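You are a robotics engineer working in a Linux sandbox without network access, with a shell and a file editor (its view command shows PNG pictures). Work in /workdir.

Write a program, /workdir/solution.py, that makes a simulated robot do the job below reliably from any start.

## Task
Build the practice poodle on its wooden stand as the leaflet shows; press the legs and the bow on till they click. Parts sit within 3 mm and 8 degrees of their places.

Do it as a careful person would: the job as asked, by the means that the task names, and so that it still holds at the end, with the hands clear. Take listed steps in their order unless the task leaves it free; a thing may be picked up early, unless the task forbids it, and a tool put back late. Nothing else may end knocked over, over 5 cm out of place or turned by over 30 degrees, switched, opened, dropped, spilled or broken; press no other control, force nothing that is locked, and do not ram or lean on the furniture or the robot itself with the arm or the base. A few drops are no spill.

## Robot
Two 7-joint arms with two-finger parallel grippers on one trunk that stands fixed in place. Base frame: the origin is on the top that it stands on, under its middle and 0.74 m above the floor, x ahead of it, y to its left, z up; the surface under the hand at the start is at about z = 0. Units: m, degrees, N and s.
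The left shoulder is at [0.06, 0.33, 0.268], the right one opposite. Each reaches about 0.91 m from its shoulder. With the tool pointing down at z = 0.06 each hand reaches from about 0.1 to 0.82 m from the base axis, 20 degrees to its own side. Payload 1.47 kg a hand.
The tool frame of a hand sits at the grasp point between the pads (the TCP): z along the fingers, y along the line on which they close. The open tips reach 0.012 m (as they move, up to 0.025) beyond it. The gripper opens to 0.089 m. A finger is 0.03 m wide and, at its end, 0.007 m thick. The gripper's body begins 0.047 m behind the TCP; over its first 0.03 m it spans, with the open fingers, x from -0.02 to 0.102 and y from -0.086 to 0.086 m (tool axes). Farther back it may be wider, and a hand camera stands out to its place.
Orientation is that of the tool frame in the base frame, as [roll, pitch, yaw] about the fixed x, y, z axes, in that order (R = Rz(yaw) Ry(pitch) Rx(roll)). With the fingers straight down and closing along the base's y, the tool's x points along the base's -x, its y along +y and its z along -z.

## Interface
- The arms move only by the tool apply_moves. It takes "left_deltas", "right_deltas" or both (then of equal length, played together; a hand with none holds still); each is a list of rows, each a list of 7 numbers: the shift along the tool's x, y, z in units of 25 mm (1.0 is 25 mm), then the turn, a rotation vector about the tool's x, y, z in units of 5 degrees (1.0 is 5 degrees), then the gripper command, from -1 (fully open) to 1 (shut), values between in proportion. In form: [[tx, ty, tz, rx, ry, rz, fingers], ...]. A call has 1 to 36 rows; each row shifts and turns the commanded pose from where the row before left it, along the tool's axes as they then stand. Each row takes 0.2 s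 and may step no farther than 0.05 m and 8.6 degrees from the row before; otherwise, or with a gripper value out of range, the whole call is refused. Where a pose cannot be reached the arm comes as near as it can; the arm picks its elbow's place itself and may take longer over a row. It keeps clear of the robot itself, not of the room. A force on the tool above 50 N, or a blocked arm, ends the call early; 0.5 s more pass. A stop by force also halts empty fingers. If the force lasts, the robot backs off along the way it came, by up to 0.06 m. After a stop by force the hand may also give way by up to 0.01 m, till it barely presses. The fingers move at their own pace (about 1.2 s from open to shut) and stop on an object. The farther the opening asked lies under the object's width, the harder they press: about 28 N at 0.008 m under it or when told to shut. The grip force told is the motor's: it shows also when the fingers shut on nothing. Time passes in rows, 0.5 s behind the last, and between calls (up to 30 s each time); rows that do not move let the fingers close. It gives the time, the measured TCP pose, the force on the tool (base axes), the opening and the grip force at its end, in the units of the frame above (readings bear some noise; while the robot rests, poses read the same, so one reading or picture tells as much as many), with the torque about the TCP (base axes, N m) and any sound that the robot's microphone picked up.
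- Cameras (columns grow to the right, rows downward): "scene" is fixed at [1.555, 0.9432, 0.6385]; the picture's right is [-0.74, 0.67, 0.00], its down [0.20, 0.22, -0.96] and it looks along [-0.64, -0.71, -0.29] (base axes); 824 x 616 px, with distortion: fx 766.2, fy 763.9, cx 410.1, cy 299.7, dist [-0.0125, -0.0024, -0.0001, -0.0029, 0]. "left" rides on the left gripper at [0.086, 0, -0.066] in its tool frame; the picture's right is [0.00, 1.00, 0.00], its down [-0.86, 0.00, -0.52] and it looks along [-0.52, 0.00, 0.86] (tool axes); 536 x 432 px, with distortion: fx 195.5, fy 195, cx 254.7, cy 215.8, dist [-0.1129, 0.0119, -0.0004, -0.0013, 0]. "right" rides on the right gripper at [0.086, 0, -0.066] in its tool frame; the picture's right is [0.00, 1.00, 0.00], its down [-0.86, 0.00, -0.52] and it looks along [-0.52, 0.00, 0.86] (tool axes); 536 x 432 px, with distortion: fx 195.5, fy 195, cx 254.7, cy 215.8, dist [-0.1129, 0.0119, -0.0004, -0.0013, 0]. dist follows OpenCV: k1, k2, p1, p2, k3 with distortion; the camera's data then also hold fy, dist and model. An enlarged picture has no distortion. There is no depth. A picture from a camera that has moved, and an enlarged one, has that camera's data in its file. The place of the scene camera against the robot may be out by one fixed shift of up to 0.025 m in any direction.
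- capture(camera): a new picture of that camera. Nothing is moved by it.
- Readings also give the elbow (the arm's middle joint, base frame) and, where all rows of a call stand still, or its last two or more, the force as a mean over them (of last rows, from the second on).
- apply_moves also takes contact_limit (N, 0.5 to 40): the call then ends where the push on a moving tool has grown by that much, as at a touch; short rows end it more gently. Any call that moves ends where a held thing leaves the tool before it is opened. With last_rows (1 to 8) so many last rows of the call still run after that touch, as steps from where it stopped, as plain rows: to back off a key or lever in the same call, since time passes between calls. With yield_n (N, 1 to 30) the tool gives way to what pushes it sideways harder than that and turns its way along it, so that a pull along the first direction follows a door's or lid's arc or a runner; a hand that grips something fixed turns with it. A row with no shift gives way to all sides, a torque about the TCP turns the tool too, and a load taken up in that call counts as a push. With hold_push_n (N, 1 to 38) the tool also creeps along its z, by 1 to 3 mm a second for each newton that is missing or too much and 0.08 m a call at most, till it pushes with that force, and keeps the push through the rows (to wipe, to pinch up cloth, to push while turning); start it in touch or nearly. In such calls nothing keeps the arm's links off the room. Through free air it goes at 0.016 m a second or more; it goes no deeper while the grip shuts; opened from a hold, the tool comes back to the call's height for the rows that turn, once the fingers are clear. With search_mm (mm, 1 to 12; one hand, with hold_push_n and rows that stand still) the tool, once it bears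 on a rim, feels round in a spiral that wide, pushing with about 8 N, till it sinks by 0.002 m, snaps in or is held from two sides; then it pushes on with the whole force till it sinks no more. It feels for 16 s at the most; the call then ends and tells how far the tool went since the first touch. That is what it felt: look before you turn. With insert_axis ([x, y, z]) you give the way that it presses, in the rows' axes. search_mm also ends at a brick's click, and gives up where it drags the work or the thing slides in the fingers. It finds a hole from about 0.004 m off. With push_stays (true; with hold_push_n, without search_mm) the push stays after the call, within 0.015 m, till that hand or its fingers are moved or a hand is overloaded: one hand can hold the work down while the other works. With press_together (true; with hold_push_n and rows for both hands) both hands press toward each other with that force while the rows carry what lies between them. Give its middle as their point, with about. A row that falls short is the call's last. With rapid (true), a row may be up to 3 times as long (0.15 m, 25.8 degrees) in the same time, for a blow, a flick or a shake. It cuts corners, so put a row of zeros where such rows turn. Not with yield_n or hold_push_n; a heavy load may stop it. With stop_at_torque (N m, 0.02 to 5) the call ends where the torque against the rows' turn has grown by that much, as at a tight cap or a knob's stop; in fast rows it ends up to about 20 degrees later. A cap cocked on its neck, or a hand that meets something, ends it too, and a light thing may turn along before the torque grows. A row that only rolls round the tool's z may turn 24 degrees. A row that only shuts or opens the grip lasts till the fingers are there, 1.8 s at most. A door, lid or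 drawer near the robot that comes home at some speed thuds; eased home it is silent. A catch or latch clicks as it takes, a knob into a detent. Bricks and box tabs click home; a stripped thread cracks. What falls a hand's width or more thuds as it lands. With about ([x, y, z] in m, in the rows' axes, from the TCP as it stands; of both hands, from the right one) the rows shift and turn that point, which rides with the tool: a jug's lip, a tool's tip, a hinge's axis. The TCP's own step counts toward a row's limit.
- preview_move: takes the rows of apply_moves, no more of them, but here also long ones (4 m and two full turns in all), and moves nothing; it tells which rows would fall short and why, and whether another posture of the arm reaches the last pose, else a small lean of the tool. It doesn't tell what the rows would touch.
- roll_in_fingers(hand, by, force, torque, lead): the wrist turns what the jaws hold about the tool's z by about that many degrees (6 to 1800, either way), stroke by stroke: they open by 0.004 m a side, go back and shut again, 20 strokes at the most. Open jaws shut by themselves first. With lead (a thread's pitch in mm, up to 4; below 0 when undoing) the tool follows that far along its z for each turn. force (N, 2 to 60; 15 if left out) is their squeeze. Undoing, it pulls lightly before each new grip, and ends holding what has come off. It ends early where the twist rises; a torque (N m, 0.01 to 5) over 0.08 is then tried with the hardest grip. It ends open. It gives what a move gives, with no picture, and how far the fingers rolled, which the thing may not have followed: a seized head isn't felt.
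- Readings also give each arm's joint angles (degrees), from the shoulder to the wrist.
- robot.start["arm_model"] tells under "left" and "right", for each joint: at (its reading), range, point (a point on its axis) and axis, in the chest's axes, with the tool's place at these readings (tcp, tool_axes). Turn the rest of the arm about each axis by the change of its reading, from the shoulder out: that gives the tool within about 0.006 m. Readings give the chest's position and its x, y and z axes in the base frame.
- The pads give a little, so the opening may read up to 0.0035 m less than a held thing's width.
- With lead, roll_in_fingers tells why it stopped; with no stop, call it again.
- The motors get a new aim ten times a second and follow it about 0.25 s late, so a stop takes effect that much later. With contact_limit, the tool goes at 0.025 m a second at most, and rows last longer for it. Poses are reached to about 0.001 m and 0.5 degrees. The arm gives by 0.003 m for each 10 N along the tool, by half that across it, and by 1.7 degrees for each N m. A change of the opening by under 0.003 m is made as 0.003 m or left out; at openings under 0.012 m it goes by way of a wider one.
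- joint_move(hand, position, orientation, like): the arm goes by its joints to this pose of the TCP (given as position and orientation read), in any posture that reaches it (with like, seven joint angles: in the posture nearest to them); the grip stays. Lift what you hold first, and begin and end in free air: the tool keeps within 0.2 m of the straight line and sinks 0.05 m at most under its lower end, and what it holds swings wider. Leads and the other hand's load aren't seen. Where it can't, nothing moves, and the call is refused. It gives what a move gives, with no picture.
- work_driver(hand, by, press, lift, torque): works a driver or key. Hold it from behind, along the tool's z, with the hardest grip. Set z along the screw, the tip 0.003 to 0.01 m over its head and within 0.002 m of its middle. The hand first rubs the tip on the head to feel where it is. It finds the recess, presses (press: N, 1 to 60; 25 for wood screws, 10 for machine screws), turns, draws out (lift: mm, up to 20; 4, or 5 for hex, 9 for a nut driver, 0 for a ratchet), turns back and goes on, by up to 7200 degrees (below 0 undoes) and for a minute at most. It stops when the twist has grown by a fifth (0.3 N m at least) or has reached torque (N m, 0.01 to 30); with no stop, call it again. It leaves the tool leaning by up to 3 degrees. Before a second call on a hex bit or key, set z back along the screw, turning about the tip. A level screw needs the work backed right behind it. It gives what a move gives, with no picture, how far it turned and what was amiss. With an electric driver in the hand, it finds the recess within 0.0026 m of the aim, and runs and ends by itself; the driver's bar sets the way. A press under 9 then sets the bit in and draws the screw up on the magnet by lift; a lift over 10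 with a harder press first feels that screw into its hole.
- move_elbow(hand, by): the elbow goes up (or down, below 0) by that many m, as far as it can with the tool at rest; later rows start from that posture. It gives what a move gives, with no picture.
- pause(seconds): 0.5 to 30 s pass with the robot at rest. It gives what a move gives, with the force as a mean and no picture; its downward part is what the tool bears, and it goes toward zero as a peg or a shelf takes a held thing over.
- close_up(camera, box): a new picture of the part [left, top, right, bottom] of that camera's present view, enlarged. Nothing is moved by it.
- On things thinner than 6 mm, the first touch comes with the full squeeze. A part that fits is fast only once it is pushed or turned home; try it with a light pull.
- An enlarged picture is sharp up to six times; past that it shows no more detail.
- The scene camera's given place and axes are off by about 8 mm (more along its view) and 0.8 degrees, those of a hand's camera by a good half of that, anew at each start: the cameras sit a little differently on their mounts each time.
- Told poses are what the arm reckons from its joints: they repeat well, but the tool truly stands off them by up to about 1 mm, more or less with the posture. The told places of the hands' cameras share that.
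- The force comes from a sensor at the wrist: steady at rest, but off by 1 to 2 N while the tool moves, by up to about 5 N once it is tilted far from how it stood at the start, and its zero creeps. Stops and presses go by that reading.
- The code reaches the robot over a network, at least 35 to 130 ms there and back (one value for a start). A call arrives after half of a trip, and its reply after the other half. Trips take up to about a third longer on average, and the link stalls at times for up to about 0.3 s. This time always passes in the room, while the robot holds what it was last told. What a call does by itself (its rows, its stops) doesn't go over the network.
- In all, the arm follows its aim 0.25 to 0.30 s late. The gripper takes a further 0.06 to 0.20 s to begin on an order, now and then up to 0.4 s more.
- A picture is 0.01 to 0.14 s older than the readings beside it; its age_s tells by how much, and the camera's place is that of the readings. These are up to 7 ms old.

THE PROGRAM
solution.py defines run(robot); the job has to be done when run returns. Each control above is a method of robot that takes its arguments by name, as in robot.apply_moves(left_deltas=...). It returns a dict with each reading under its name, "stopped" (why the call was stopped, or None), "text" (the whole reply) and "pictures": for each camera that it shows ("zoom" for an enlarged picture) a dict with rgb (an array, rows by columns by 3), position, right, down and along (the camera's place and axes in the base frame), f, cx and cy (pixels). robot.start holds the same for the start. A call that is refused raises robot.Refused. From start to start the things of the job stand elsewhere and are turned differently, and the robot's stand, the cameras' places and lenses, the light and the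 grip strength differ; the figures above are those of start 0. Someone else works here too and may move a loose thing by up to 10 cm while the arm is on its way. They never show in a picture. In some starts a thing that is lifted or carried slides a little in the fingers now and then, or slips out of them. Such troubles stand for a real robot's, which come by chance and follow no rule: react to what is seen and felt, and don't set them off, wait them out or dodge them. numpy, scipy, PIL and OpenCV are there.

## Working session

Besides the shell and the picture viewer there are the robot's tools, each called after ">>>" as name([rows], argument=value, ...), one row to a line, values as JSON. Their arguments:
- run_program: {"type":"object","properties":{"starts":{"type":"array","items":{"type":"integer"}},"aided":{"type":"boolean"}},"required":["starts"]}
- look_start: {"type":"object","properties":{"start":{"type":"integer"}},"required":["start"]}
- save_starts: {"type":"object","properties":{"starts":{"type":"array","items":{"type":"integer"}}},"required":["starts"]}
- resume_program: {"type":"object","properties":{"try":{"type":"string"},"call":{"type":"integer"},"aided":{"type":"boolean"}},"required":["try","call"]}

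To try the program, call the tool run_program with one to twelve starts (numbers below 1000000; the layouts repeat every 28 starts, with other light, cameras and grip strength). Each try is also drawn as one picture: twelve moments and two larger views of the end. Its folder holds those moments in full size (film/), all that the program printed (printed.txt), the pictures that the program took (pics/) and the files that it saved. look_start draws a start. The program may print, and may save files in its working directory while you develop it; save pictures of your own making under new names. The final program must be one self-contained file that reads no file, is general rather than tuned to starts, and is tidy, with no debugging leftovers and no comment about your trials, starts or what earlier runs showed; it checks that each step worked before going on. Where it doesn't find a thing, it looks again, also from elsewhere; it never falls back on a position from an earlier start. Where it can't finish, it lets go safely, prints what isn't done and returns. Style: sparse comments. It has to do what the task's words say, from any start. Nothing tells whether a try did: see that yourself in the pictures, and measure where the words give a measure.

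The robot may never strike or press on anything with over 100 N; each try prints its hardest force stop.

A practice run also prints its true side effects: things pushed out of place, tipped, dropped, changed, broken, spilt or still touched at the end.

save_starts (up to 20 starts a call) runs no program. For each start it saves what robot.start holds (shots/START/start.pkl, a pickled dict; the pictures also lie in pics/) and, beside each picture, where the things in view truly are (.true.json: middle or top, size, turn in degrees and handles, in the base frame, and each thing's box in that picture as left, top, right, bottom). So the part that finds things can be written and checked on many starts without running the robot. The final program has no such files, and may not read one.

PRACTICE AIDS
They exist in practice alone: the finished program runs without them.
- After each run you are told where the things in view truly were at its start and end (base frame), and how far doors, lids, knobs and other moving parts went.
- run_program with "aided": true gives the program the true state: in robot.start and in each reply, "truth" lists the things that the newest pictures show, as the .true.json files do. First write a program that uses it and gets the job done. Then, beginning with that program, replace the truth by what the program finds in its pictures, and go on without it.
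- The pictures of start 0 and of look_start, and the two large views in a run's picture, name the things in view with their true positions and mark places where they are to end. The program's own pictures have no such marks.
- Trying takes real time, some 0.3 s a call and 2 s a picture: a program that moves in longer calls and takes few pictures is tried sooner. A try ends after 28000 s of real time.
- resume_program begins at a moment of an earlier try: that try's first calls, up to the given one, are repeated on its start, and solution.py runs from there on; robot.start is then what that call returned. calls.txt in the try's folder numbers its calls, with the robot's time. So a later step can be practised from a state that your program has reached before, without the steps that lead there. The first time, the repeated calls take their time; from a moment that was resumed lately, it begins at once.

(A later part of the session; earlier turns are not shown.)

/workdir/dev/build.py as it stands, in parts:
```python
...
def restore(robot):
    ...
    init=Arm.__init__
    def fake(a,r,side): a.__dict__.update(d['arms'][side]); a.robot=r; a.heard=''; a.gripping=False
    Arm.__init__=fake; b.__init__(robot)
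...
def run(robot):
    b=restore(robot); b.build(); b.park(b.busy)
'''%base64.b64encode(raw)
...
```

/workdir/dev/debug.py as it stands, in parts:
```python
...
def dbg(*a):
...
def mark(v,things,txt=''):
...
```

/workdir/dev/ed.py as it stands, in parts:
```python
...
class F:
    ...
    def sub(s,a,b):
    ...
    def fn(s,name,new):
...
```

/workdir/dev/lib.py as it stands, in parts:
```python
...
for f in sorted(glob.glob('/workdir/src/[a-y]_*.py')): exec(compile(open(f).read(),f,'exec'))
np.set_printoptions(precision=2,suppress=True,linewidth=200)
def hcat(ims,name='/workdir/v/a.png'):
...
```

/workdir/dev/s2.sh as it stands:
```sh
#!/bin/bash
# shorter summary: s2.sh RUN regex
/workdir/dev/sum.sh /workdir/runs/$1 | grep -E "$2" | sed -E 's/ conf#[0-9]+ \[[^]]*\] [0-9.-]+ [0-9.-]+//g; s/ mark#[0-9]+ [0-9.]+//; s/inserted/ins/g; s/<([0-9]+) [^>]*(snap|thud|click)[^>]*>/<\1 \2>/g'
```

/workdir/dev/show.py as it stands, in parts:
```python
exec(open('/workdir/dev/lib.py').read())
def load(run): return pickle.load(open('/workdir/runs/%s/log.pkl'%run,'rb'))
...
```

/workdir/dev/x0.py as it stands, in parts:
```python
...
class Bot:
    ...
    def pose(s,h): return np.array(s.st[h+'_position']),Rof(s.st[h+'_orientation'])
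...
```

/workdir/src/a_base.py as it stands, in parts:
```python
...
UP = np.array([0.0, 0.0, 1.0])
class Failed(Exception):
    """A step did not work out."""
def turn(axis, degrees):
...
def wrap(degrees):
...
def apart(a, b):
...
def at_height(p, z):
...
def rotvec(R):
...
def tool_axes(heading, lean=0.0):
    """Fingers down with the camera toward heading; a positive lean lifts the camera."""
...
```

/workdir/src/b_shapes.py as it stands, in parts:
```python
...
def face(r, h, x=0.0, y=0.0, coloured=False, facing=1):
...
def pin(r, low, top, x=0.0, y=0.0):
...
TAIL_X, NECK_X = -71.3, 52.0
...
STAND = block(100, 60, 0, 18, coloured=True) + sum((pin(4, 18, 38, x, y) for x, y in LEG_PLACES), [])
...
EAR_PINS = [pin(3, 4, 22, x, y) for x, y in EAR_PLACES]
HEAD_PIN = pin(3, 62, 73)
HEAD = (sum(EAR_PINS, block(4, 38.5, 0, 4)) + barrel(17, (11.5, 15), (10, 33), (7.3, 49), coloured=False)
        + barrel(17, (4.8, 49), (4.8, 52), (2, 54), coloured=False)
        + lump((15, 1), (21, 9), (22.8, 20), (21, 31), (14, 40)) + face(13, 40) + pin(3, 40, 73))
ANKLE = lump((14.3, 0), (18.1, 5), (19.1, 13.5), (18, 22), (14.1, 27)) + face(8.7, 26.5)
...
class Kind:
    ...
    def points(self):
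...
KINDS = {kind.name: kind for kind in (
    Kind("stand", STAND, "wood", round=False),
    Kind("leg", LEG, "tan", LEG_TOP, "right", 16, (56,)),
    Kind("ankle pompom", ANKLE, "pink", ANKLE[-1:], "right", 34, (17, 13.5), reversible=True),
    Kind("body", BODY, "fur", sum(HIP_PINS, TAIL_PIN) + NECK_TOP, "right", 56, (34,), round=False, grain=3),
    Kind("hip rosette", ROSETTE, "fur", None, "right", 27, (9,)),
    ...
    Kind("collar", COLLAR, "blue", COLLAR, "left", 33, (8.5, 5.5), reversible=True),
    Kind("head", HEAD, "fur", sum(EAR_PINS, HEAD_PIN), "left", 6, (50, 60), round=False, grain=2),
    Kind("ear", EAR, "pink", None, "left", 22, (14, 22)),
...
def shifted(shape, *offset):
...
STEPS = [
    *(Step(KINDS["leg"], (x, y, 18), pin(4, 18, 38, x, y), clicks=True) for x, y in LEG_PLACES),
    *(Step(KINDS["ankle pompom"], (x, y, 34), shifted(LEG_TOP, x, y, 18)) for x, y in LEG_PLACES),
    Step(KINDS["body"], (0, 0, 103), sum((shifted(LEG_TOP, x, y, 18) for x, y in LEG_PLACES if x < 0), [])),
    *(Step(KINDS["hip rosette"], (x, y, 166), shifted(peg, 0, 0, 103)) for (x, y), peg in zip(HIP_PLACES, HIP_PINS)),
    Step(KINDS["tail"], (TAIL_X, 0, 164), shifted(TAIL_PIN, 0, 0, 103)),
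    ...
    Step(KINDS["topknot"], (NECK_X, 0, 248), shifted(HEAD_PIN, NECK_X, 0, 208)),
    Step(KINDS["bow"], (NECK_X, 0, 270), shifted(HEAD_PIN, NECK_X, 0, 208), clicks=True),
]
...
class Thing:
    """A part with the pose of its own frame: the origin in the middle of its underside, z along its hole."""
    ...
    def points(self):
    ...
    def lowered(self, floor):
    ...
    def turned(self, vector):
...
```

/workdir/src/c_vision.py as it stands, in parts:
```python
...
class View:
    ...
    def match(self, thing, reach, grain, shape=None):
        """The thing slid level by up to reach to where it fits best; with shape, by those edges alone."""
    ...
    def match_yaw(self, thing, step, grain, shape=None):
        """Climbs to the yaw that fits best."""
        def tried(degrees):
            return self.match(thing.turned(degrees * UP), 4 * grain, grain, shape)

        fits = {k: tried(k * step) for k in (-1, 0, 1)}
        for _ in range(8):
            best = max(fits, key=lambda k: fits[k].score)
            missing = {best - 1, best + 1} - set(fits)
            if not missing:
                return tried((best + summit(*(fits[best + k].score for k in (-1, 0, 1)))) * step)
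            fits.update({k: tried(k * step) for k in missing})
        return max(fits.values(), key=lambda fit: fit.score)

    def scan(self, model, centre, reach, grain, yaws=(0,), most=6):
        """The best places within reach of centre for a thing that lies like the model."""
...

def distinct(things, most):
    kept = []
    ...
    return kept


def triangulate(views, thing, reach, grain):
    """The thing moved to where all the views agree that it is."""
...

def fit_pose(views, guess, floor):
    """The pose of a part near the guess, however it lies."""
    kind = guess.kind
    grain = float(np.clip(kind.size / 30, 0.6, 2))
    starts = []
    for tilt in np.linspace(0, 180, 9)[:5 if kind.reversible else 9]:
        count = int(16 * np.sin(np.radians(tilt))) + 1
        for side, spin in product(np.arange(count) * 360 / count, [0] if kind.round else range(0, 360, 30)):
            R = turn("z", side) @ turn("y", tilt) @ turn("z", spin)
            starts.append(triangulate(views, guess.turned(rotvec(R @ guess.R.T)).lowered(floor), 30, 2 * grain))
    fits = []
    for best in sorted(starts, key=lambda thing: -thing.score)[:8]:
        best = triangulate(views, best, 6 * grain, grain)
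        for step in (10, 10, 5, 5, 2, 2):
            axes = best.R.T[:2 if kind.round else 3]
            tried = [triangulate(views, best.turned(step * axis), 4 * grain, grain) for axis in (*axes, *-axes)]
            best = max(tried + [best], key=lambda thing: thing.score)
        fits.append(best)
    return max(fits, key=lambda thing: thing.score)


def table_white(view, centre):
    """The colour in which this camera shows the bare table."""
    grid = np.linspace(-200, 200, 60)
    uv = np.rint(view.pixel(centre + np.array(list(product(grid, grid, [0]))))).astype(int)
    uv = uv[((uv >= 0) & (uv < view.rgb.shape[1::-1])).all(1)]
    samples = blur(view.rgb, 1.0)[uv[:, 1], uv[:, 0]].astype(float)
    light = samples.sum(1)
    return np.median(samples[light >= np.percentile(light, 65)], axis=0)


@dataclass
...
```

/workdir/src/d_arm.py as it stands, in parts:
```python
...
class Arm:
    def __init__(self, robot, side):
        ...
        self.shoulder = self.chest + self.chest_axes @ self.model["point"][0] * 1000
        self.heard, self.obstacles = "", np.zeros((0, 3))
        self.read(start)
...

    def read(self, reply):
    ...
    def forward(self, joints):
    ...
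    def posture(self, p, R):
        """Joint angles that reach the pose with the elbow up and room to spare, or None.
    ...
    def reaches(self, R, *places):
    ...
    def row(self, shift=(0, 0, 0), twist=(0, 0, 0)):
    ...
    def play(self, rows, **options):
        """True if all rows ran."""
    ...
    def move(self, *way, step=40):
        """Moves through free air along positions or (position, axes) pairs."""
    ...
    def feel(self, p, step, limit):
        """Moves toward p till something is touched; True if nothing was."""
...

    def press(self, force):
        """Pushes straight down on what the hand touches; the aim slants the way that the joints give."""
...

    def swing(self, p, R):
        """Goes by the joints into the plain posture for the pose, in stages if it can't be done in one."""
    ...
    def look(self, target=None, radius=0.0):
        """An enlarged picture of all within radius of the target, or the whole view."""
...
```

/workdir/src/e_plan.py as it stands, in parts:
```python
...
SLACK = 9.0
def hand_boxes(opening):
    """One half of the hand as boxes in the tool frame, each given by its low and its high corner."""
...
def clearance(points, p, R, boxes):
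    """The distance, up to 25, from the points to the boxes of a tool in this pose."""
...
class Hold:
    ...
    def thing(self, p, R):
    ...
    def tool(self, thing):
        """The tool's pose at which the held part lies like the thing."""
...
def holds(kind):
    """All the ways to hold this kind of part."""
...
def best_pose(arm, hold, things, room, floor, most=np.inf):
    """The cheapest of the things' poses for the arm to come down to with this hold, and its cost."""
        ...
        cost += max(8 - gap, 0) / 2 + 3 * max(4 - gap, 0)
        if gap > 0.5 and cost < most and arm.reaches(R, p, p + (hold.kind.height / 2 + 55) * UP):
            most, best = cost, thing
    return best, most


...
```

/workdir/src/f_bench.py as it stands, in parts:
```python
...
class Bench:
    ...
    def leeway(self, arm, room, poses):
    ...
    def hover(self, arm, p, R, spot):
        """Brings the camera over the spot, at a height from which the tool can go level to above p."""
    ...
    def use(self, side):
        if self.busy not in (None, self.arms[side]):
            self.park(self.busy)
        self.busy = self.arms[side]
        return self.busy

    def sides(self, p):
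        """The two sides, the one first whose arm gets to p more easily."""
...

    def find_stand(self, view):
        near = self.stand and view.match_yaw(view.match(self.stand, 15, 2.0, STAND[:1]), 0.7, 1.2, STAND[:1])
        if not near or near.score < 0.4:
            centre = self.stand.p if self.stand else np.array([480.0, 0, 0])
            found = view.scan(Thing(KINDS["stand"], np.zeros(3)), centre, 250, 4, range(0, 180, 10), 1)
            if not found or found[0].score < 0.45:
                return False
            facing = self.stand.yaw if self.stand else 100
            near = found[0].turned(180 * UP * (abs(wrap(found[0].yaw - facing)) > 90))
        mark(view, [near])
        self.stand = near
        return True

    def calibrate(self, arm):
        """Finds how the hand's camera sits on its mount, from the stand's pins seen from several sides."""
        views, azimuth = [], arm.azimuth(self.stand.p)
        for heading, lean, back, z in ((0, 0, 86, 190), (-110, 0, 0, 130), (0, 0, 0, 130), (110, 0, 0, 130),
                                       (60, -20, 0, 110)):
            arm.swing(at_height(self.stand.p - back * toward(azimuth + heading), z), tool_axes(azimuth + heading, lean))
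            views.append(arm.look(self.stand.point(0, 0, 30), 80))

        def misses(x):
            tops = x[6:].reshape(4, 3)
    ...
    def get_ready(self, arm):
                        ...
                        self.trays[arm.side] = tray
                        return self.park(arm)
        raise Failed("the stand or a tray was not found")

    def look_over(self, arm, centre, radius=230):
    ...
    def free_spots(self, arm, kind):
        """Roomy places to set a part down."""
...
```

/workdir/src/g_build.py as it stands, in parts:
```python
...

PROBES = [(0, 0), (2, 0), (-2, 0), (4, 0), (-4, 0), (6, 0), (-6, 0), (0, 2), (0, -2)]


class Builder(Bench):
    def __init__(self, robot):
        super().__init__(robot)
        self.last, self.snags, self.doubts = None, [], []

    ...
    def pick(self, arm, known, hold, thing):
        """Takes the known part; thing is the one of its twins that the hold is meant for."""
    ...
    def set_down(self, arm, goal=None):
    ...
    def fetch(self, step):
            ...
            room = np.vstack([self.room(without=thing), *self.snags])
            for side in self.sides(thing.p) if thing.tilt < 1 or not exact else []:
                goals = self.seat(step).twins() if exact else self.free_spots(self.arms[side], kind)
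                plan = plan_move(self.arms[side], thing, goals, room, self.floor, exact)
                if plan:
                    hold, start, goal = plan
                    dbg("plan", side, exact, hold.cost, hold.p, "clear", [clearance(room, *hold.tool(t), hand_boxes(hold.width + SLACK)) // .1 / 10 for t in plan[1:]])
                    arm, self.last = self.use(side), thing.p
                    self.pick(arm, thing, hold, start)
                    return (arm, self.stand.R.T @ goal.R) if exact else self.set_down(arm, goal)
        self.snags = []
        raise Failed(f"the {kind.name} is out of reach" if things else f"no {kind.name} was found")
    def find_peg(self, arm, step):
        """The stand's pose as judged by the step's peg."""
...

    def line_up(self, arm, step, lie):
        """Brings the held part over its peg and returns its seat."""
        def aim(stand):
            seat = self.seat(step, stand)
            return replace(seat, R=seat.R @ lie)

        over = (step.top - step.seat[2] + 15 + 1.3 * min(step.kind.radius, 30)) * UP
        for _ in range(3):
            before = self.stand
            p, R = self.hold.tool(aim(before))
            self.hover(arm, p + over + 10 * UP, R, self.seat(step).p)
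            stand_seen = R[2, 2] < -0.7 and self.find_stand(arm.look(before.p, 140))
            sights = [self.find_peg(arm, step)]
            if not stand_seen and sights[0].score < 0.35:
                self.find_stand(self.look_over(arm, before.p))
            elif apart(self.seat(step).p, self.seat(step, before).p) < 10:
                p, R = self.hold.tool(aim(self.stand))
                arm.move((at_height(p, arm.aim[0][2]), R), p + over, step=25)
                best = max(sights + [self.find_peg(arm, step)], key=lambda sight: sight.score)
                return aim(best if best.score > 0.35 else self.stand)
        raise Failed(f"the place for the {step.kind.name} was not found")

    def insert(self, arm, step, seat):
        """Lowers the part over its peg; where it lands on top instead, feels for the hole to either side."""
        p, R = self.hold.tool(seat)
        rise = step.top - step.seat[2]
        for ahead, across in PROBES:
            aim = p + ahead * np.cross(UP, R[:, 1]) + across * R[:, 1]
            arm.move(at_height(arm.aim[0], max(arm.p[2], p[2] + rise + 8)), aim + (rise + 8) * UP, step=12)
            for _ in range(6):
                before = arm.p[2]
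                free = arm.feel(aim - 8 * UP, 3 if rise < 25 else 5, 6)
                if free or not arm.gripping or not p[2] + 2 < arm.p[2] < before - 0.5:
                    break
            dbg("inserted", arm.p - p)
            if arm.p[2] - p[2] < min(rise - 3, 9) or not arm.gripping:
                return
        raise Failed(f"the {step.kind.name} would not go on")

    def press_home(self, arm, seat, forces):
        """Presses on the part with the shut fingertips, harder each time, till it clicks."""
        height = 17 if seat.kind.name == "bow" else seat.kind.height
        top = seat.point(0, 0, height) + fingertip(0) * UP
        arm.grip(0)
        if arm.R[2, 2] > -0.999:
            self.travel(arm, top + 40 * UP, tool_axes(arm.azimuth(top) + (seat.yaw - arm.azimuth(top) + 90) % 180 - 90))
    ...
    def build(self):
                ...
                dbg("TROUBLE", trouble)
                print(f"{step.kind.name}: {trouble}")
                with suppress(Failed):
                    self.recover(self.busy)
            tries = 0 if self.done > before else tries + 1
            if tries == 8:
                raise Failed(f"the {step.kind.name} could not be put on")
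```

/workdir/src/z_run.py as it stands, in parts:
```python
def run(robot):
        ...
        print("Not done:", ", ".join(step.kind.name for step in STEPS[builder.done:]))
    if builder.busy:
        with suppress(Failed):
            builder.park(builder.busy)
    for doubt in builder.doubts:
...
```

View /workdir/v/a.png

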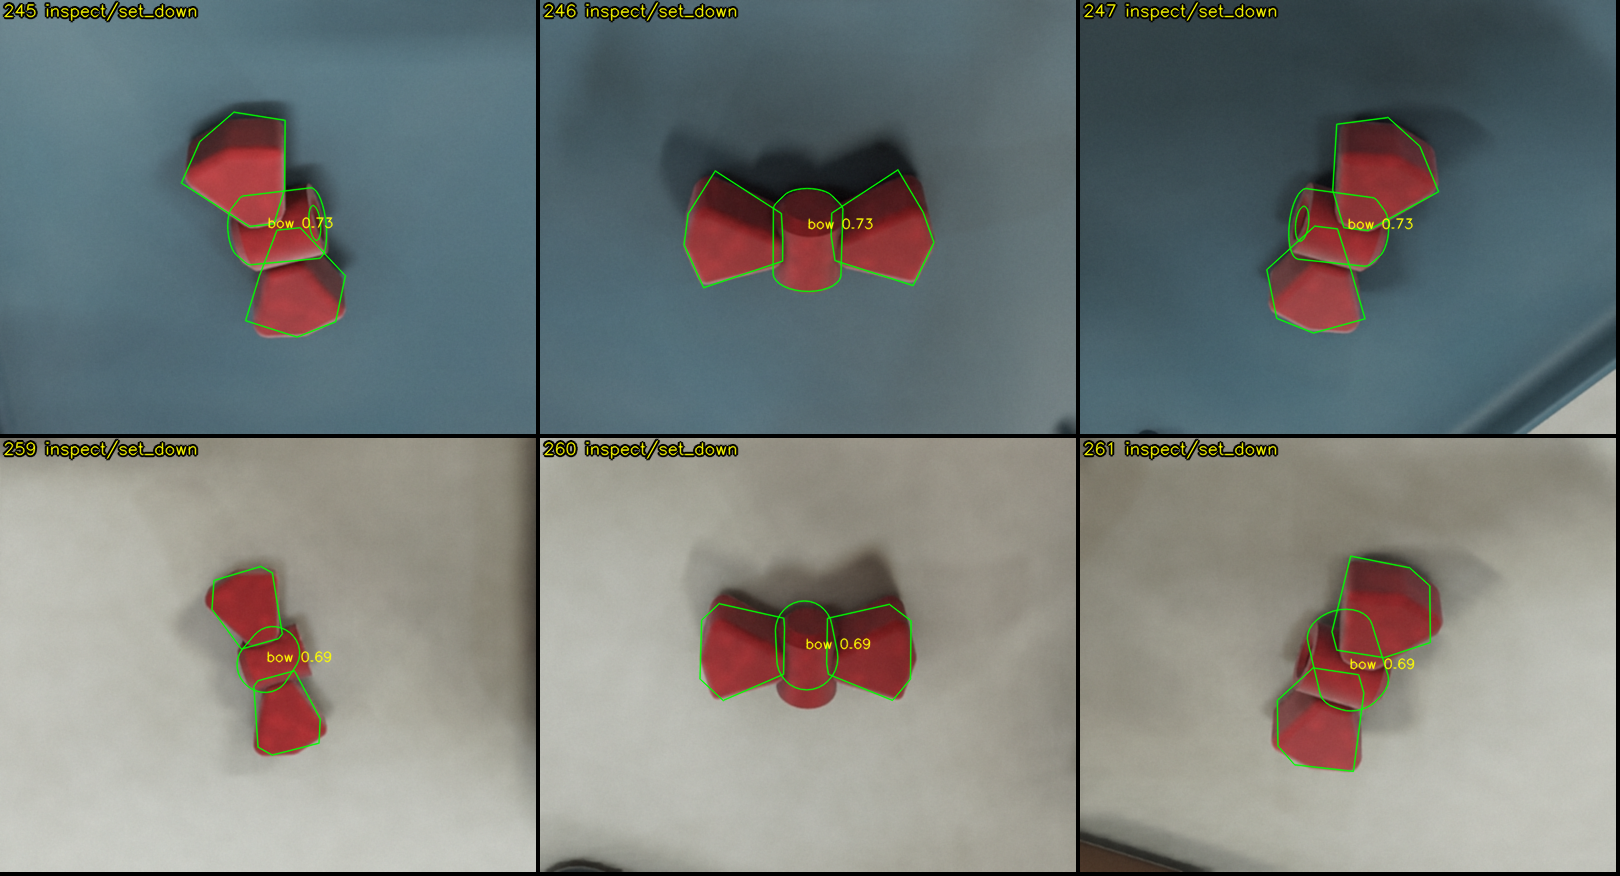

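```bash
cd /workdir && cat > /tmp/e.py <<'E'
exec(open('/workdir/dev/ed.py').read())
with F('b') as f:
    f.sub('HEAD_PIN = pin(3, 62, 73)','HEAD_PIN = pin(3, 40, 73)')
    f.sub('+ face(13, 40) + pin(3, 40, 73))','+ face(13, 40) + HEAD_PIN)')
    f.sub('sum(EAR_PINS, HEAD_PIN)','sum(EAR_PINS, pin(3, 62, 73))')
    f.sub('(NECK_X, 0, 270), shifted(HEAD_PIN, NECK_X, 0, 208), clicks','(NECK_X, 0, 270), face(4, 270, NECK_X) + pin(3, 268, 281, NECK_X), clicks')
with F('c') as f:
    f.fn('fit_pose','''
def fit_pose(views, guess, floor):
    """The pose of a part near the guess, however it lies."""
    kind = guess.kind
    grain = float(np.clip(kind.size / 30, 0.6, 2))

    def climb(best, free):
        best = triangulate(views, best, 6 * grain, grain)
        for step in (10, 5, 2):
            for _ in range(4):
                axes = best.R.T[:2 if kind.round else 3] if free else UP[None]
                tried = best_of(triangulate(views, best.turned(step * a), 4 * grain, grain) for a in (*axes, *-axes))
                if tried.score <= best.score:
                    break
                best = tried
        return best

    def search(turns, free, most):
        starts = [triangulate(views, guess.turned(rotvec(R @ guess.R.T)).lowered(floor), 30, 2 * grain) for R in turns]
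        return best_of(climb(start, free) for start in sorted(starts, key=lambda start: -start.score)[:most])

    spins = [0] if kind.round else range(0, 360, 30)
    resting = search([turn("z", spin) @ kind.rest for spin in spins], False, 4)
    lies = [turn("z", side) @ turn("y", tilt) for tilt in np.linspace(0, 180, 9)[:5 if kind.reversible else 9]
            for side in np.linspace(0, 360, int(16 * np.sin(np.radians(tilt))) + 1, endpoint=False)]
    tumbled = search([lie @ turn("z", spin) for lie in lies for spin in spins], True, 10)
    dbg("fit", resting.score, resting.points[:, 2].min() - floor, tumbled.score)
    if resting.score > tumbled.score - 0.04 and abs(resting.points[:, 2].min() - floor) < 3:
        return resting.lowered(floor)
    return min(tumbled.twins(), key=lambda twin: twin.tilt)
''')
    f.sub('def distinct(','''def best_of(things):
    return max(things, key=lambda thing: thing.score)


def distinct(''')
    f.sub('return max(fits.values(), key=lambda fit: fit.score)','return best_of(fits.values())')
with F('d') as f:
    f.sub('    def press(self','''    def search(self):
        """Feels round for the hole under the held part, pushing straight down."""
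        self.play([self.row()] * 3, hold_push_n=9, search_mm=6, insert_axis=(-self.R[2]).tolist())
        self.aim = self.p, self.R

    def press(self''')
with F('e') as f:
    f.sub('''        if gap > 0.5 and cost < most and arm.reaches(R, p, p + (hold.kind.height / 2 + 55) * UP):
            most, best = cost, thing
''','''        joints = arm.posture(p, R) if gap > 0.5 and cost < most else None
        if joints is not None:
            cost += max(joints[3] - 135, 0) / 3
            if cost < most and arm.reaches(R, p + (hold.kind.height / 2 + 55) * UP):
                most, best = cost, thing
''')
    f.fn('plan_move','''
def plan_move(thing, choices, room, floor, exact):
    """The best arm and hold that take the thing to a goal, with the two poses; None if there is none.

    Each choice is an arm, what it costs to use it, and its goals.
    """
    plan, most, twins = None, np.inf, thing.twins()
    for hold, (arm, handicap, goals) in product(holds(thing.kind), choices):
        cost = hold.cost + handicap
        if cost < most and (hold.exact or not exact):
            start, first = best_pose(arm, hold, twins, room, floor, most - cost)
            if start and clearance(hold.points, 0, np.eye(3), hand_boxes(hold.width + SLACK)) > 1:
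                goal, second = best_pose(arm, hold, goals, room, floor, most - cost - first)
                if goal:
                    plan, most = (arm, hold, start, goal), cost + first + second
    return plan
''')
with F('f') as f:
    f.fn('travel','''
    def travel(self, arm, p, R, detour=True):
        """Goes up, swings across by the joints, clear of everything, and comes down to the pose."""
        def raised(place, axes, joints, z):
            for height in np.arange(z, place[2] + 5, -20):
                higher = arm.posture(at_height(place, height), axes)
                if higher is not None:
                    return at_height(place, height), higher
            return place, joints

        room, goal, best = self.room(), arm.posture(p, R), (0, None, None)
        if goal is None:
            raise Failed(f"out of the {arm.side} arm's reach")
        low = 400 if arm.R[:, 2] @ R[:, 2] < 0.5 else p[2] if self.hold else min(p[2], arm.p[2])
        for z in np.arange(low, max(low, 440) + 1, 20):
            (start, first), (end, last) = raised(*arm.aim, arm.joints, z), raised(p, R, goal, z)
            way = np.linspace(first, last, 25)
            gap = min(self.leeway(arm, room, [arm.forward(between)[:2] for between in way]), *map(arm.elbow_room, way))
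            best = max(best, (gap, start, end), key=lambda option: option[0])
            if gap >= 20:
                break
        gap, start, end = best
        if gap < 5:
            if not detour:
                raise Failed(f"no free way for the {arm.side} arm")
            self.travel(arm, *arm.station, detour=False)
            return self.travel(arm, p, R, detour=False)
        if start[2] > arm.aim[0][2]:
            arm.move(start, step=25)
        arm.swing(end, R)
        if end[2] > p[2]:
            arm.move(p)
''')
    f.fn('park','''
    def park(self):
        if self.busy:
            self.travel(self.busy, *self.busy.station, detour=False)
        self.busy = None
''')
    f.sub('''        if self.busy not in (None, self.arms[side]):
            self.park(self.busy)
''','''        if self.busy is not self.arms[side]:
            self.park()
''')
    f.sub('return self.park(arm)','return arm.swing(*arm.station)')
    f.fn('find_stand','''
    def find_stand(self, view):
        centre, facing = (self.stand.p, self.stand.yaw) if self.stand else (np.array([480.0, 0, 0]), 100)
        found = view.scan(Thing(KINDS["stand"], np.zeros(3)), centre, 250, 4, range(0, 180, 10), 1)
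        if not found or found[0].score < (0.25 if self.done else 0.45):
            return False
        ways = sorted((found[0], found[0].turned(180 * UP)), key=lambda way: abs(wrap(way.yaw - facing)))
        shape = STAND[:1] + [piece for step in STEPS[:self.done] for piece in shifted(step.kind.shape, *step.seat)]
        first, second = (view.match_yaw(view.match(way, 30, 2.0, shape), 0.7, 1.2, shape) for way in ways)
        self.stand = second if second.score > first.score + 0.05 else first
        mark(view, [found[0], first, second], "stand")
        return True

    def track_stand(self, arm):
        """Follows small shifts of the stand, as long as the body doesn't hide it."""
        if all(step.kind.name != "body" for step in STEPS[:self.done]):
            view = arm.look(self.stand.p, 140)
            seen = view.match_yaw(view.match(self.stand, 15, 2.0, STAND[:1]), 0.7, 1.2, STAND[:1])
            mark(view, [seen], "track")
            if seen.score > 0.5:
                self.stand = seen
''')
with F('d') as f:
    f.sub('''        self.heard, self.obstacles''','''        self.station = at_height(self.shoulder + [420, 0, 0], 420), tool_axes(0, 10)
        self.heard, self.obstacles''')
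with F('g') as f:
    f.sub('PROBES = [(0, 0), (2, 0), (-2, 0), (4, 0), (-4, 0), (6, 0), (-6, 0), (0, 2), (0, -2)]\n\n\n','')
    f.sub('self.last, self.snags, self.doubts = None, [], []','self.last, self.snags, self.mishaps, self.doubts = None, [], [], []')
    f.sub('''            for side in self.sides(thing.p) if thing.tilt < 1 or not exact else []:
                goals = self.seat(step).twins() if exact else self.free_spots(self.arms[side], kind)
                plan = plan_move(self.arms[side], thing, goals, room, self.floor, exact)
                if plan:
                    hold, start, goal = plan
                    dbg("plan", side, exact, hold.cost, hold.p, "clear", [clearance(room, *hold.tool(t), hand_boxes(hold.width + SLACK)) // .1 / 10 for t in plan[1:]])
                    arm, self.last = self.use(side), thing.p
                    self.pick(arm, thing, hold, start)
                    return (arm, self.stand.R.T @ goal.R) if exact else self.set_down(arm, goal)
''','''            choices = [(arm, 3 * (side != kind.side) + 4 * self.mishaps.count(side),
                        self.seat(step).twins() if exact else self.free_spots(arm, kind))
                       for side, arm in self.arms.items() if apart(thing.middle, arm.shoulder) < 830]
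            plan = (thing.tilt < 1 or not exact) and plan_move(thing, choices, room, self.floor, exact)
            if plan:
                arm, hold, start, goal = plan
                dbg("plan", arm.side, exact, hold.cost, hold.p, "clear", [clearance(room, *hold.tool(t), hand_boxes(hold.width + SLACK)) // .1 / 10 for t in plan[2:]])
                self.last = thing.p
                self.pick(self.use(arm.side), thing, hold, start)
                return (arm, self.stand.R.T @ goal.R) if exact else self.set_down(arm, goal)
''')
    f.fn('line_up','''
    def line_up(self, arm, step, lie):
        """Brings the held part over its peg and returns its seat."""
        def seat_on(stand):
            return replace(self.seat(step, stand), R=stand.R @ lie)

        over, searched = (step.top - step.seat[2] + 15 + 1.3 * min(step.kind.radius, 30)) * UP, False
        for _ in range(4):
            seat = seat_on(self.stand)
            p, R = self.hold.tool(seat)
            self.hover(arm, p + over + 10 * UP, R, seat.p)
            self.track_stand(arm)
            sight = self.find_peg(arm, step)
            if sight.score < 0.4 and not searched:
                searched = self.find_stand(self.look_over(arm, self.stand.p))
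            elif apart(self.seat(step).p, seat.p) < 10:
                p, R = self.hold.tool(seat_on(self.stand))
                arm.move((at_height(p, arm.aim[0][2]), R), p + over, step=25)
                sight = best_of([sight, self.find_peg(arm, step)])
                return seat_on(sight if sight.score > 0.35 else self.stand)
        raise Failed(f"the place for the {step.kind.name} was not found")
''')
    f.fn('insert','''
    def insert(self, arm, step, seat):
        """Lowers the part over its peg; where it lands on top instead, feels for the hole."""
        def sinks(*forces):
            for force in forces:
                if arm.gripping and arm.p[2] > p[2] + 2.5:
                    arm.feel(at_height(arm.aim[0], p[2] - 8), 3 if rise < 25 else 5, force)
                    dbg("inserted", arm.p - p)
            return arm.p[2] - p[2] < max(min(rise - 3.5, 9), rise - 25) or not arm.gripping

        p, R = self.hold.tool(seat)
        rise = step.top - step.seat[2]
        for ahead in (0, 5, -5):
            aim = p + ahead * np.cross(UP, R[:, 1]) + (rise + 7) * UP
            arm.move((at_height(arm.aim[0], max(arm.p[2], aim[2])), R), aim, step=12)
            if sinks(6, 10):
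                return
            arm.search()
            dbg("searched", arm.p - p)
            if sinks(10, 16):
                return
        raise Failed(f"the {step.kind.name} would not go on")
''')
    f.sub('            self.park(arm)\n','            arm.swing(*arm.station)\n')
    f.sub('''                print(f"{step.kind.name}: {trouble}")
''','''                print(f"{step.kind.name}: {trouble}")
                self.mishaps.append(self.busy.side)
''')
    f.sub('''            tries = 0 if self.done > before else tries + 1
''','''            tries += 1
            if self.done > before:
                tries, self.mishaps = 0, []
''')
with F('z') as f:
    f.sub('''    if builder.busy:
        with suppress(Failed):
            builder.park(builder.busy)''','''    with suppress(Failed):
        builder.park()''')
with F('/workdir/dev/build.py') as f:
    f.sub("b.park(b.busy)","b.park()")
    f.sub("a.gripping=False","a.gripping=False; a.station=at_height(a.shoulder+[420,0,0],420),tool_axes(0,10)")
with F('/workdir/dev/lib.py') as f:
    f.sub("np.set_printoptions","dbg=print; mark=lambda *a:None\nnp.set_printoptions")
E
python /tmp/e.py && python dev/build.py
```

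```text
1449 lines
```

>>> run_program(starts=[6,21,9,4])

```text
start 6: the program ran to its end; ended at 715 s after 496 calls; force stops 0; side effects: none; picture: runs/019_start6/film.png
truly, at the start (base frame, m): poodle stand middle [0.411, 0.02, 0.019], turned 128.0 degrees; ankle pompom middle [0.728, -0.222, 0.018], turned 132.0 degrees; ankle pompom middle [0.691, -0.181, 0.018], turned 132.0 degrees; ankle pompom middle [0.655, -0.14, 0.018], turned 132.0 degrees; ankle pompom middle [0.618, -0.099, 0.018], turned 132.0 degrees; poodle body middle [0.581, -0.267, 0.064], turned 132.0 degrees; hip rosette middle [0.681, -0.264, 0.014], turned 132.0 degrees; hip rosette middle [0.641, -0.22, 0.014], turned 132.0 degrees; poodle tail middle [0.57, -0.143, 0.032], turned 132.0 degrees; tail pompom middle [0.605, -0.179, 0.02], turned 132.0 degrees; neck ruff middle [0.372, 0.241, 0.016], turned 131.0 degrees; poodle collar middle [0.172, 0.356, 0.006], turned -9.0 degrees; poodle head middle [0.218, 0.128, 0.041], turned 131.0 degrees; poodle ear middle [0.296, 0.161, 0.025], turned 131.0 degrees; poodle ear middle [0.296, 0.244, 0.025], turned 41.0 degrees; topknot middle [0.158, 0.217, 0.015], turned 72.0 degrees
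truly, at the end (base frame, m): poodle stand middle [0.407, 0.017, 0.019], turned 127.0 degrees; ankle pompom middle [0.452, -0.009, 0.048], turned 159.0 degrees; ankle pompom middle [0.394, 0.066, 0.048], turned -161.0 degrees; ankle pompom middle [0.42, -0.034, 0.048], turned -176.0 degrees; ankle pompom middle [0.362, 0.042, 0.048], turned -161.0 degrees; poodle body middle [0.408, 0.017, 0.163], turned 127.0 degrees; hip rosette middle [0.443, -0.004, 0.176], turned 164.0 degrees; hip rosette middle [0.418, -0.023, 0.176], turned 154.0 degrees; poodle tail middle [0.451, -0.039, 0.192], turned 155.0 degrees; tail pompom middle [0.451, -0.04, 0.222], turned 155.0 degrees; neck ruff middle [0.376, 0.058, 0.184], turned 124.0 degrees; poodle collar middle [0.172, 0.356, 0.006], turned -9.0 degrees; poodle head middle [0.218, 0.128, 0.041], turned 131.0 degrees; poodle ear middle [0.296, 0.161, 0.025], turned 131.0 degrees; poodle ear middle [0.296, 0.244, 0.025], turned 41.0 degrees; topknot middle [0.158, 0.217, 0.015], turned 72.0 degrees
leg: stopped in row 8 (right hand): the held thing left the tool; the commanded pose is now the measured one
leg: the leg is not in its place
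collar: the right arm fell short
collar: joint_move was refused: it found no way there; nothing moved
collar: joint_move was refused: it found no way there; nothing moved
collar: joint_move was refused: it found no way there; nothing moved
collar: joint_move was refused: it found no way there; nothing moved
collar: joint_move was refused: it found no way there; nothing moved
collar: joint_move was refused: it found no way there; nothing moved
collar: joint_move was refused: it found no way there; nothing moved
Stopped: the collar could not be put on.
Not done: collar, head, ear, ear, topknot, bow
real 948 cpu 37 calls [496, 714.6] pics 152

start 21: the program ran to its end; ended at 719 s after 510 calls; force stops 0; side effects: none; picture: runs/019_start21/film.png
truly, at the start (base frame, m): poodle stand middle [0.481, -0.055, 0.019], turned 144.0 degrees; ankle pompom middle [0.738, -0.291, 0.018], turned 132.0 degrees; ankle pompom middle [0.701, -0.25, 0.018], turned 132.0 degrees; ankle pompom middle [0.665, -0.209, 0.018], turned 132.0 degrees; ankle pompom middle [0.628, -0.168, 0.018], turned 132.0 degrees; poodle body middle [0.59, -0.336, 0.064], turned 132.0 degrees; hip rosette middle [0.691, -0.333, 0.014], turned 132.0 degrees; hip rosette middle [0.651, -0.288, 0.014], turned 132.0 degrees; poodle tail middle [0.58, -0.211, 0.032], turned 132.0 degrees; tail pompom middle [0.614, -0.247, 0.02], turned 132.0 degrees; neck ruff middle [0.386, 0.172, 0.016], turned 132.0 degrees; poodle collar middle [0.31, 0.248, 0.01], turned -113.0 degrees; poodle head middle [0.233, 0.058, 0.041], turned 132.0 degrees; poodle ear middle [0.31, 0.092, 0.025], turned 132.0 degrees; poodle ear middle [0.24, 0.311, 0.021], turned 123.0 degrees; topknot middle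 [0.183, 0.191, 0.015], turned 132.0 degrees
truly, at the end (base frame, m): poodle stand middle [0.48, -0.056, 0.019], turned 143.0 degrees; ankle pompom middle [0.531, -0.069, 0.048], turned 170.0 degrees; ankle pompom middle [0.453, -0.012, 0.048], turned -175.0 degrees; ankle pompom middle [0.506, -0.101, 0.048], turned 171.0 degrees; ankle pompom middle [0.429, -0.044, 0.048], turned -176.0 degrees; poodle body middle [0.48, -0.056, 0.163], turned 143.0 degrees; hip rosette middle [0.52, -0.066, 0.176], turned -175.0 degrees; hip rosette middle [0.502, -0.091, 0.176], turned 170.0 degrees; poodle tail middle [0.537, -0.098, 0.192], turned 126.0 degrees; tail pompom middle [0.538, -0.098, 0.222], turned 140.0 degrees; neck ruff middle [0.438, -0.025, 0.184], turned 110.0 degrees; poodle collar middle [0.439, -0.025, 0.201], turned -131.0 degrees; poodle head middle [0.426, -0.016, 0.245], turned 143.0 degrees; poodle ear middle [0.419, -0.052, 0.233], turned 125.0 degrees; poodle ear middle [0.46, 0.002, 0.233], turned 41.0 degrees; topknot middle [0.439, -0.025, 0.259], turned 66.0 degrees
real 1020 cpu 32 calls [510, 718.5] pics 166

start 9: the program ran to its end; ended at 560 s after 305 calls; force stops 0; side effects: none; picture: runs/019_start9/film.png
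truly, at the start (base frame, m): poodle stand middle [0.482, 0.011, 0.019], turned 88.0 degrees; ankle pompom middle [0.549, -0.385, 0.018], turned 89.0 degrees; ankle pompom middle [0.55, -0.33, 0.018], turned 89.0 degrees; ankle pompom middle [0.55, -0.275, 0.018], turned 89.0 degrees; ankle pompom middle [0.551, -0.22, 0.018], turned 89.0 degrees; poodle body middle [0.41, -0.318, 0.064], turned 89.0 degrees; hip rosette middle [0.486, -0.384, 0.014], turned 89.0 degrees; hip rosette middle [0.487, -0.324, 0.014], turned 89.0 degrees; poodle tail middle [0.486, -0.219, 0.032], turned 89.0 degrees; tail pompom middle [0.487, -0.269, 0.02], turned 89.0 degrees; neck ruff middle [0.615, 0.197, 0.016], turned 87.0 degrees; poodle collar middle [0.54, 0.307, 0.01], turned -82.0 degrees; poodle head middle [0.426, 0.223, 0.041], turned 87.0 degrees; poodle ear middle [0.505, 0.193, 0.025], turned 87.0 degrees; poodle ear middle [0.562, 0.259, 0.025], turned 83.0 degrees; topknot middle [0.459, 0.307, 0.015], turned -81.0 degrees
truly, at the end (base frame, m): poodle stand middle [0.378, 0.052, 0.019], turned 87.0 degrees; ankle pompom middle [0.549, -0.385, 0.018], turned 89.0 degrees; ankle pompom middle [0.55, -0.33, 0.018], turned 89.0 degrees; ankle pompom middle [0.55, -0.275, 0.018], turned 89.0 degrees; ankle pompom middle [0.551, -0.22, 0.018], turned 89.0 degrees; poodle body middle [0.41, -0.318, 0.064], turned 89.0 degrees; hip rosette middle [0.486, -0.384, 0.014], turned 89.0 degrees; hip rosette middle [0.487, -0.324, 0.014], turned 89.0 degrees; poodle tail middle [0.486, -0.219, 0.032], turned 89.0 degrees; tail pompom middle [0.487, -0.269, 0.02], turned 89.0 degrees; neck ruff middle [0.612, 0.204, 0.016], turned 85.0 degrees; poodle collar middle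 [0.541, 0.316, 0.01], turned -84.0 degrees; poodle head middle [0.425, 0.236, 0.041], turned 85.0 degrees; poodle ear middle [0.502, 0.204, 0.025], turned 85.0 degrees; poodle ear middle [0.562, 0.268, 0.025], turned 81.0 degrees; topknot middle [0.46, 0.319, 0.015], turned -83.0 degrees
leg: the leg is not in its place
leg: the right arm fell short
leg: the leg is out of reach
leg: the leg is out of reach
leg: the leg is out of reach
leg: the leg is out of reach
leg: the leg is out of reach
leg: the leg is out of reach
Stopped: the leg could not be put on.
Not done: leg, leg, ankle pompom, ankle pompom, ankle pompom, ankle pompom, body, hip rosette, hip rosette, tail, tail pompom, neck ruff, collar, head, ear, ear, topknot, bow
real 709 cpu 103 calls [305, 560.2] pics 113

start 4: the program ran to its end; ended at 703 s after 500 calls; force stops 0; side effects: none; picture: runs/019_start4/film.png
truly, at the start (base frame, m): poodle stand middle [0.466, 0.044, 0.019], turned 83.0 degrees; ankle pompom middle [0.526, -0.339, 0.018], turned 89.0 degrees; ankle pompom middle [0.527, -0.284, 0.018], turned 89.0 degrees; ankle pompom middle [0.528, -0.229, 0.018], turned 89.0 degrees; ankle pompom middle [0.529, -0.174, 0.018], turned 89.0 degrees; poodle body middle [0.388, -0.271, 0.064], turned 89.0 degrees; hip rosette middle [0.463, -0.338, 0.014], turned 89.0 degrees; hip rosette middle [0.464, -0.278, 0.014], turned 89.0 degrees; poodle tail middle [0.464, -0.173, 0.032], turned 89.0 degrees; tail pompom middle [0.466, -0.223, 0.02], turned 89.0 degrees; neck ruff middle [0.573, 0.244, 0.016], turned 89.0 degrees; poodle collar middle [0.575, 0.328, 0.01], turned 116.0 degrees; poodle head middle [0.384, 0.264, 0.041], turned 89.0 degrees; poodle ear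 middle [0.463, 0.236, 0.025], turned 89.0 degrees; poodle ear middle [0.464, 0.291, 0.025], turned 89.0 degrees; topknot middle [0.575, 0.467, 0.011], turned 77.0 degrees
truly, at the end (base frame, m): poodle stand middle [0.373, 0.006, 0.019], turned 84.0 degrees; ankle pompom middle [0.388, -0.043, 0.048], turned 100.0 degrees; ankle pompom middle [0.397, 0.052, 0.048], turned 40.0 degrees; ankle pompom middle [0.348, -0.04, 0.049], turned 83.0 degrees; ankle pompom middle [0.358, 0.056, 0.048], turned 83.0 degrees; poodle body middle [0.374, 0.007, 0.164], turned 84.0 degrees; hip rosette middle [0.385, -0.032, 0.177], turned 83.0 degrees; hip rosette middle [0.355, -0.029, 0.177], turned 23.0 degrees; poodle tail middle [0.366, -0.063, 0.193], turned 112.0 degrees; tail pompom middle [0.367, -0.063, 0.224], turned 114.0 degrees; neck ruff middle [0.38, 0.059, 0.184], turned 68.0 degrees; poodle collar middle [0.38, 0.059, 0.201], turned 80.0 degrees; poodle head middle [0.381, 0.076, 0.244], turned 84.0 degrees; poodle ear middle [0.346, 0.063, 0.233], turned 97.0 degrees; poodle ear middle [0.413, 0.056, 0.233], turned 82.0 degrees; topknot middle [0.379, 0.06, 0.259], turned -34.0 degrees
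Unsure: the leg was not heard to click.
real 1014 cpu 33 calls [500, 702.9] pics 168
```

```bash
cd /workdir && dev/s2.sh 019_start6 'TROUBLE' | head -4 | cut -c1-700; echo; dev/s2.sh 019_start9 '^[0-3] ' | head -5 | cut -c1-900; echo; dev/s2.sh 019_start4 '^[0-3] ' | cut -c1-600;  dev/s2.sh 019_start21 '^19 |search' | cut -c1-600
```

```text
1 leg@55: plan right True 0.0 [0. 0. 75.] clear [9.5, 24.9] meas#23 0.82 hold [-0.6 -0.5 -0.1] 16.1 peg#27 [0.5 0.3] 0.76 <70 ow 8 (right hand): the held thing left the tool;'}> TROUBLE stopped in row 8 (right hand): the held thing left the tool; the commanded pose is now the measured one
1 leg@72: fit 0.43 2.21 0.43 inspected [423.8 -30.6 66.5] tilt 0.0 low 18.0 plan left True 0.0 [0. 0. 75.] clear [24.9, 24.9] meas#32 0.40 hold [-0. 0.3 0.1] 16.1 peg#36 [-0.1 0.3] 0.79 peg#37 [-0.3 0.1] 0.75 ins [0. -0.3 16.2] ins [0.3 -0.8 16. ] searched [-3.7 -3.9 -1.2] chec#38 [-5. -2.3] 0.0 0.32 chec#39 [-5. -3.6] 0.0 0.34 TROUBLE the leg is not in its place
14 collar@421: plan right True 0.75 [0. 0. 28.5] clear [8.6, 4.8] meas#144 0.91 TROUBLE the right arm fell short
14 collar@431: REFUSED joint_move it found no way there; nothing moved {'hand': 'left', 'position': [0.1679110669867409, 0.3134389302379904, 0.191], 'orientation': [180.0, -0.0, -96.22447319967574], 'like': [8.792486735575324, -91.72693684764589, -0.029566490349935748, 173.42770439637547, -0.04151977768574966, 98.29724269719293, -87.47057955334338]} REFUSED joint_move it found no way there; nothing moved {'hand': 'left', 'position': [0.1679110669867409, 0.3134389302379904, 0.191], 'orientation': [180.0, -0.0, -96.22447319967574], 'like': [8.792486735575324, -91.72693684764589, -0.029566490349935748, 173.42770439637547, -0.04151977768574966, 98.29724269719293, -87.47057955334338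]} TROUBLE joi

0 leg@33: plan right True 0.0 [0. 0. 75.] clear [12.0, 24.9] meas#15 0.77 hold [-0.2 -0. -0.1] 15.6 peg#19 [0.3 -0.9] 0.82 peg#20 [0.7 -0.6] 0.72 ins [0.4 0.4 1.4] chec#21 [-0.2 -0.3] 0.0 0.46 touch [1.6 0.5 1.3] <59 snap> pressed [0.3 -0.3 0.1] snap
1 leg@60: plan right True 0.0 [0. 0. 75.] clear [11.9, 24.9] meas#23 0.77 hold [0.1 -0.2 0.5] 15.6 peg#27 [0.4 -0.8] 0.78 peg#28 [0.8 -0.9] 0.69 ins [0.5 0.1 17.1] ins [1. 0.2 1.2] chec#29 [-0.6 -1. ] 0.0 0.49 touch [0.6 0.5 1.3] <87 snap> pressed [-2. -0.8 -0.1] snap
2 leg@88: plan right True 0.0 [0. 0. 75.] clear [11.2, 8.2] meas#31 0.76 hold [0. -0.1 -0.6] 15.9 peg#35 [-0.3 -0.5] 0.80 peg#36 [-0. -0.6] 0.62 ins [0.3 -0.2 17.2] ins [1.4 0.6 17.5] searched [-5.3 -11.9 0.8] chec#37 [-2.4 -9. ] 0.0 0.27 chec#38 [-2.9 -8.8] 0.0 0.17 TROUBLE the leg is not in its place
2 leg@115: hunt#40 0.44 fit 0.06 1.27 0.42 inspected [528.4 -50.5 10.5] tilt 90.0 low -2.78 plan right True 0.0 [0. 0. 75.] clear [24.9, 8.2] meas#44 0.76 hold [0.1 0.3 0.1] 15.9 peg#48 [0.4 -1.7] 0.46 peg#50 [2.2 3.1] 0.46 <144 snap> TROUBLE the right arm fell short
2 leg@148: hunt#52 0.43 fit 0.25 1.47 0.3 inspected [457.3 61.2 65. ] tilt 10.4 low 15.13 fit 0.35 11.89 0.33 inspected [496.3 71.8 82.1] tilt 9.01 low 32.23 fit 0.39 0.72 0.35 inspected [417.4 -13.2 66.5] tilt 0.0 low 18.0 hunt#62 0.45 fit 0.05 19.62 0.41 inspected [484.2 -40.7 10.5] tilt 87.68 low -4.45 TROUBLE the leg is out of reach

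0 leg@33: plan right True 0.0 [0. 0. 75.] clear [12.4, 24.9] meas#15 0.79 hold [0. 0.2 -0.3] 15.7 peg#19 [0.7 -1. ] 0.80 peg#20 [1. -1.] 0.69 ins [-0.2 -0.4 1.5] chec#21 [-0.2 -0.6] 0.0 0.45 touch [0.8 0.9 1.5] <59 snap> pressed [-2. -1.9 0.1] snap
1 leg@60: plan right True 0.0 [0. 0. 75.] clear [12.4, 24.9] meas#23 0.80 hold [0.6 0.2 -0.3] 15.7 peg#27 [0.8 -0.9] 0.77 peg#28 [1.1 -0.9] 0.66 ins [0.1 -0.2 1.1] chec#29 [-0.3 -1. ] 0.0 0.46 touch [1.2 0.9 1.3] pressed [-2.2 -1.4 1.3] pressed [-8.9 -4.4 0.7] pressed [-16.9 -7.9 -0.5]
2 leg@89: plan right True 0.0 [0. 0. 75.] clear [12.4, 8.2] meas#31 0.80 hold [0.2 0.1 -0.3] 15.7 peg#35 [-0.3 -0.6] 0.78 peg#36 [-0.1 -0.7] 0.66 ins [-0.3 0.2 1.4] chec#37 [-0.7 -0.8] 0.0 0.43 touch [1.1 1.2 1.1] <115 snap> pressed [-0.7 -1. 0.1] snap
3 leg@116: plan right True 0.0 [0. 0. 75.] clear [24.9, 8.2] meas#39 0.80 hold [-0.6 -0. 0. ] 16.0 peg#43 [-0.3 -0.3] 0.80 peg#44 [-0.2 -0.2] 0.71 ins [0. 0.3 1.3] chec#45 [0.2 -0.3] 0.0 0.43 touch [0.6 0.2 1.3] pressed [-3.6 -3.1 1.2] pressed [-8.3 -6. 0.2] <144 snap> pressed [-15.1 -10.8 -2.7] snap
2 leg@89: plan right True 0.0 [0. 0. 75.] clear [9.2, 15.7] meas#31 0.81 hold [-0.5 -0.9 2.9] 15.9 peg#35 [-0.2 -0.8] 0.79 peg#36 [-0.4 -0.3] 0.64 ins [0.5 1.2 17.7] ins [0.7 1.1 17.4] <109 i', 'the right to': '[-0.0016, -0.0002, -0.0163]'}> searched [-0.7 1.2 1.1] chec#37 [-1.4 -0.2] 0.0 0.41 touch [0.7 0.4 1.4] <117 snap> pressed [-1.7 -1. 0.1] snap
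19 bow@477: plan right True 2.25 [-16. 0. 18.6] clear [24.9, 8.1] meas#159 0.87 hold [0.3 -0.4 0.9] 42.9 REFUSED joint_move it found no way there; nothing moved {'hand': 'right', 'position': [0.42247310276838973, -0.01344659503842193, 0.4], 'orientation': [27.5721817931999, -89.88708468513886, 116.0016055021122], 'like': [72.93215784543264, 8.781061546557282, 0.09066590844088296, 112.10900894428607, -79.82606074465608, 106.67411695679698, 122.32556010310975]} peg#162 [1.7 -1. ] 0.63 peg#163 [1.8 -0.8] 0.65 hand#164 [438.2 -25. 326.6] -36.3 0.62 None ins [-0.1 -0.3 1.4] <505 snap> chec#165 [0.1
```

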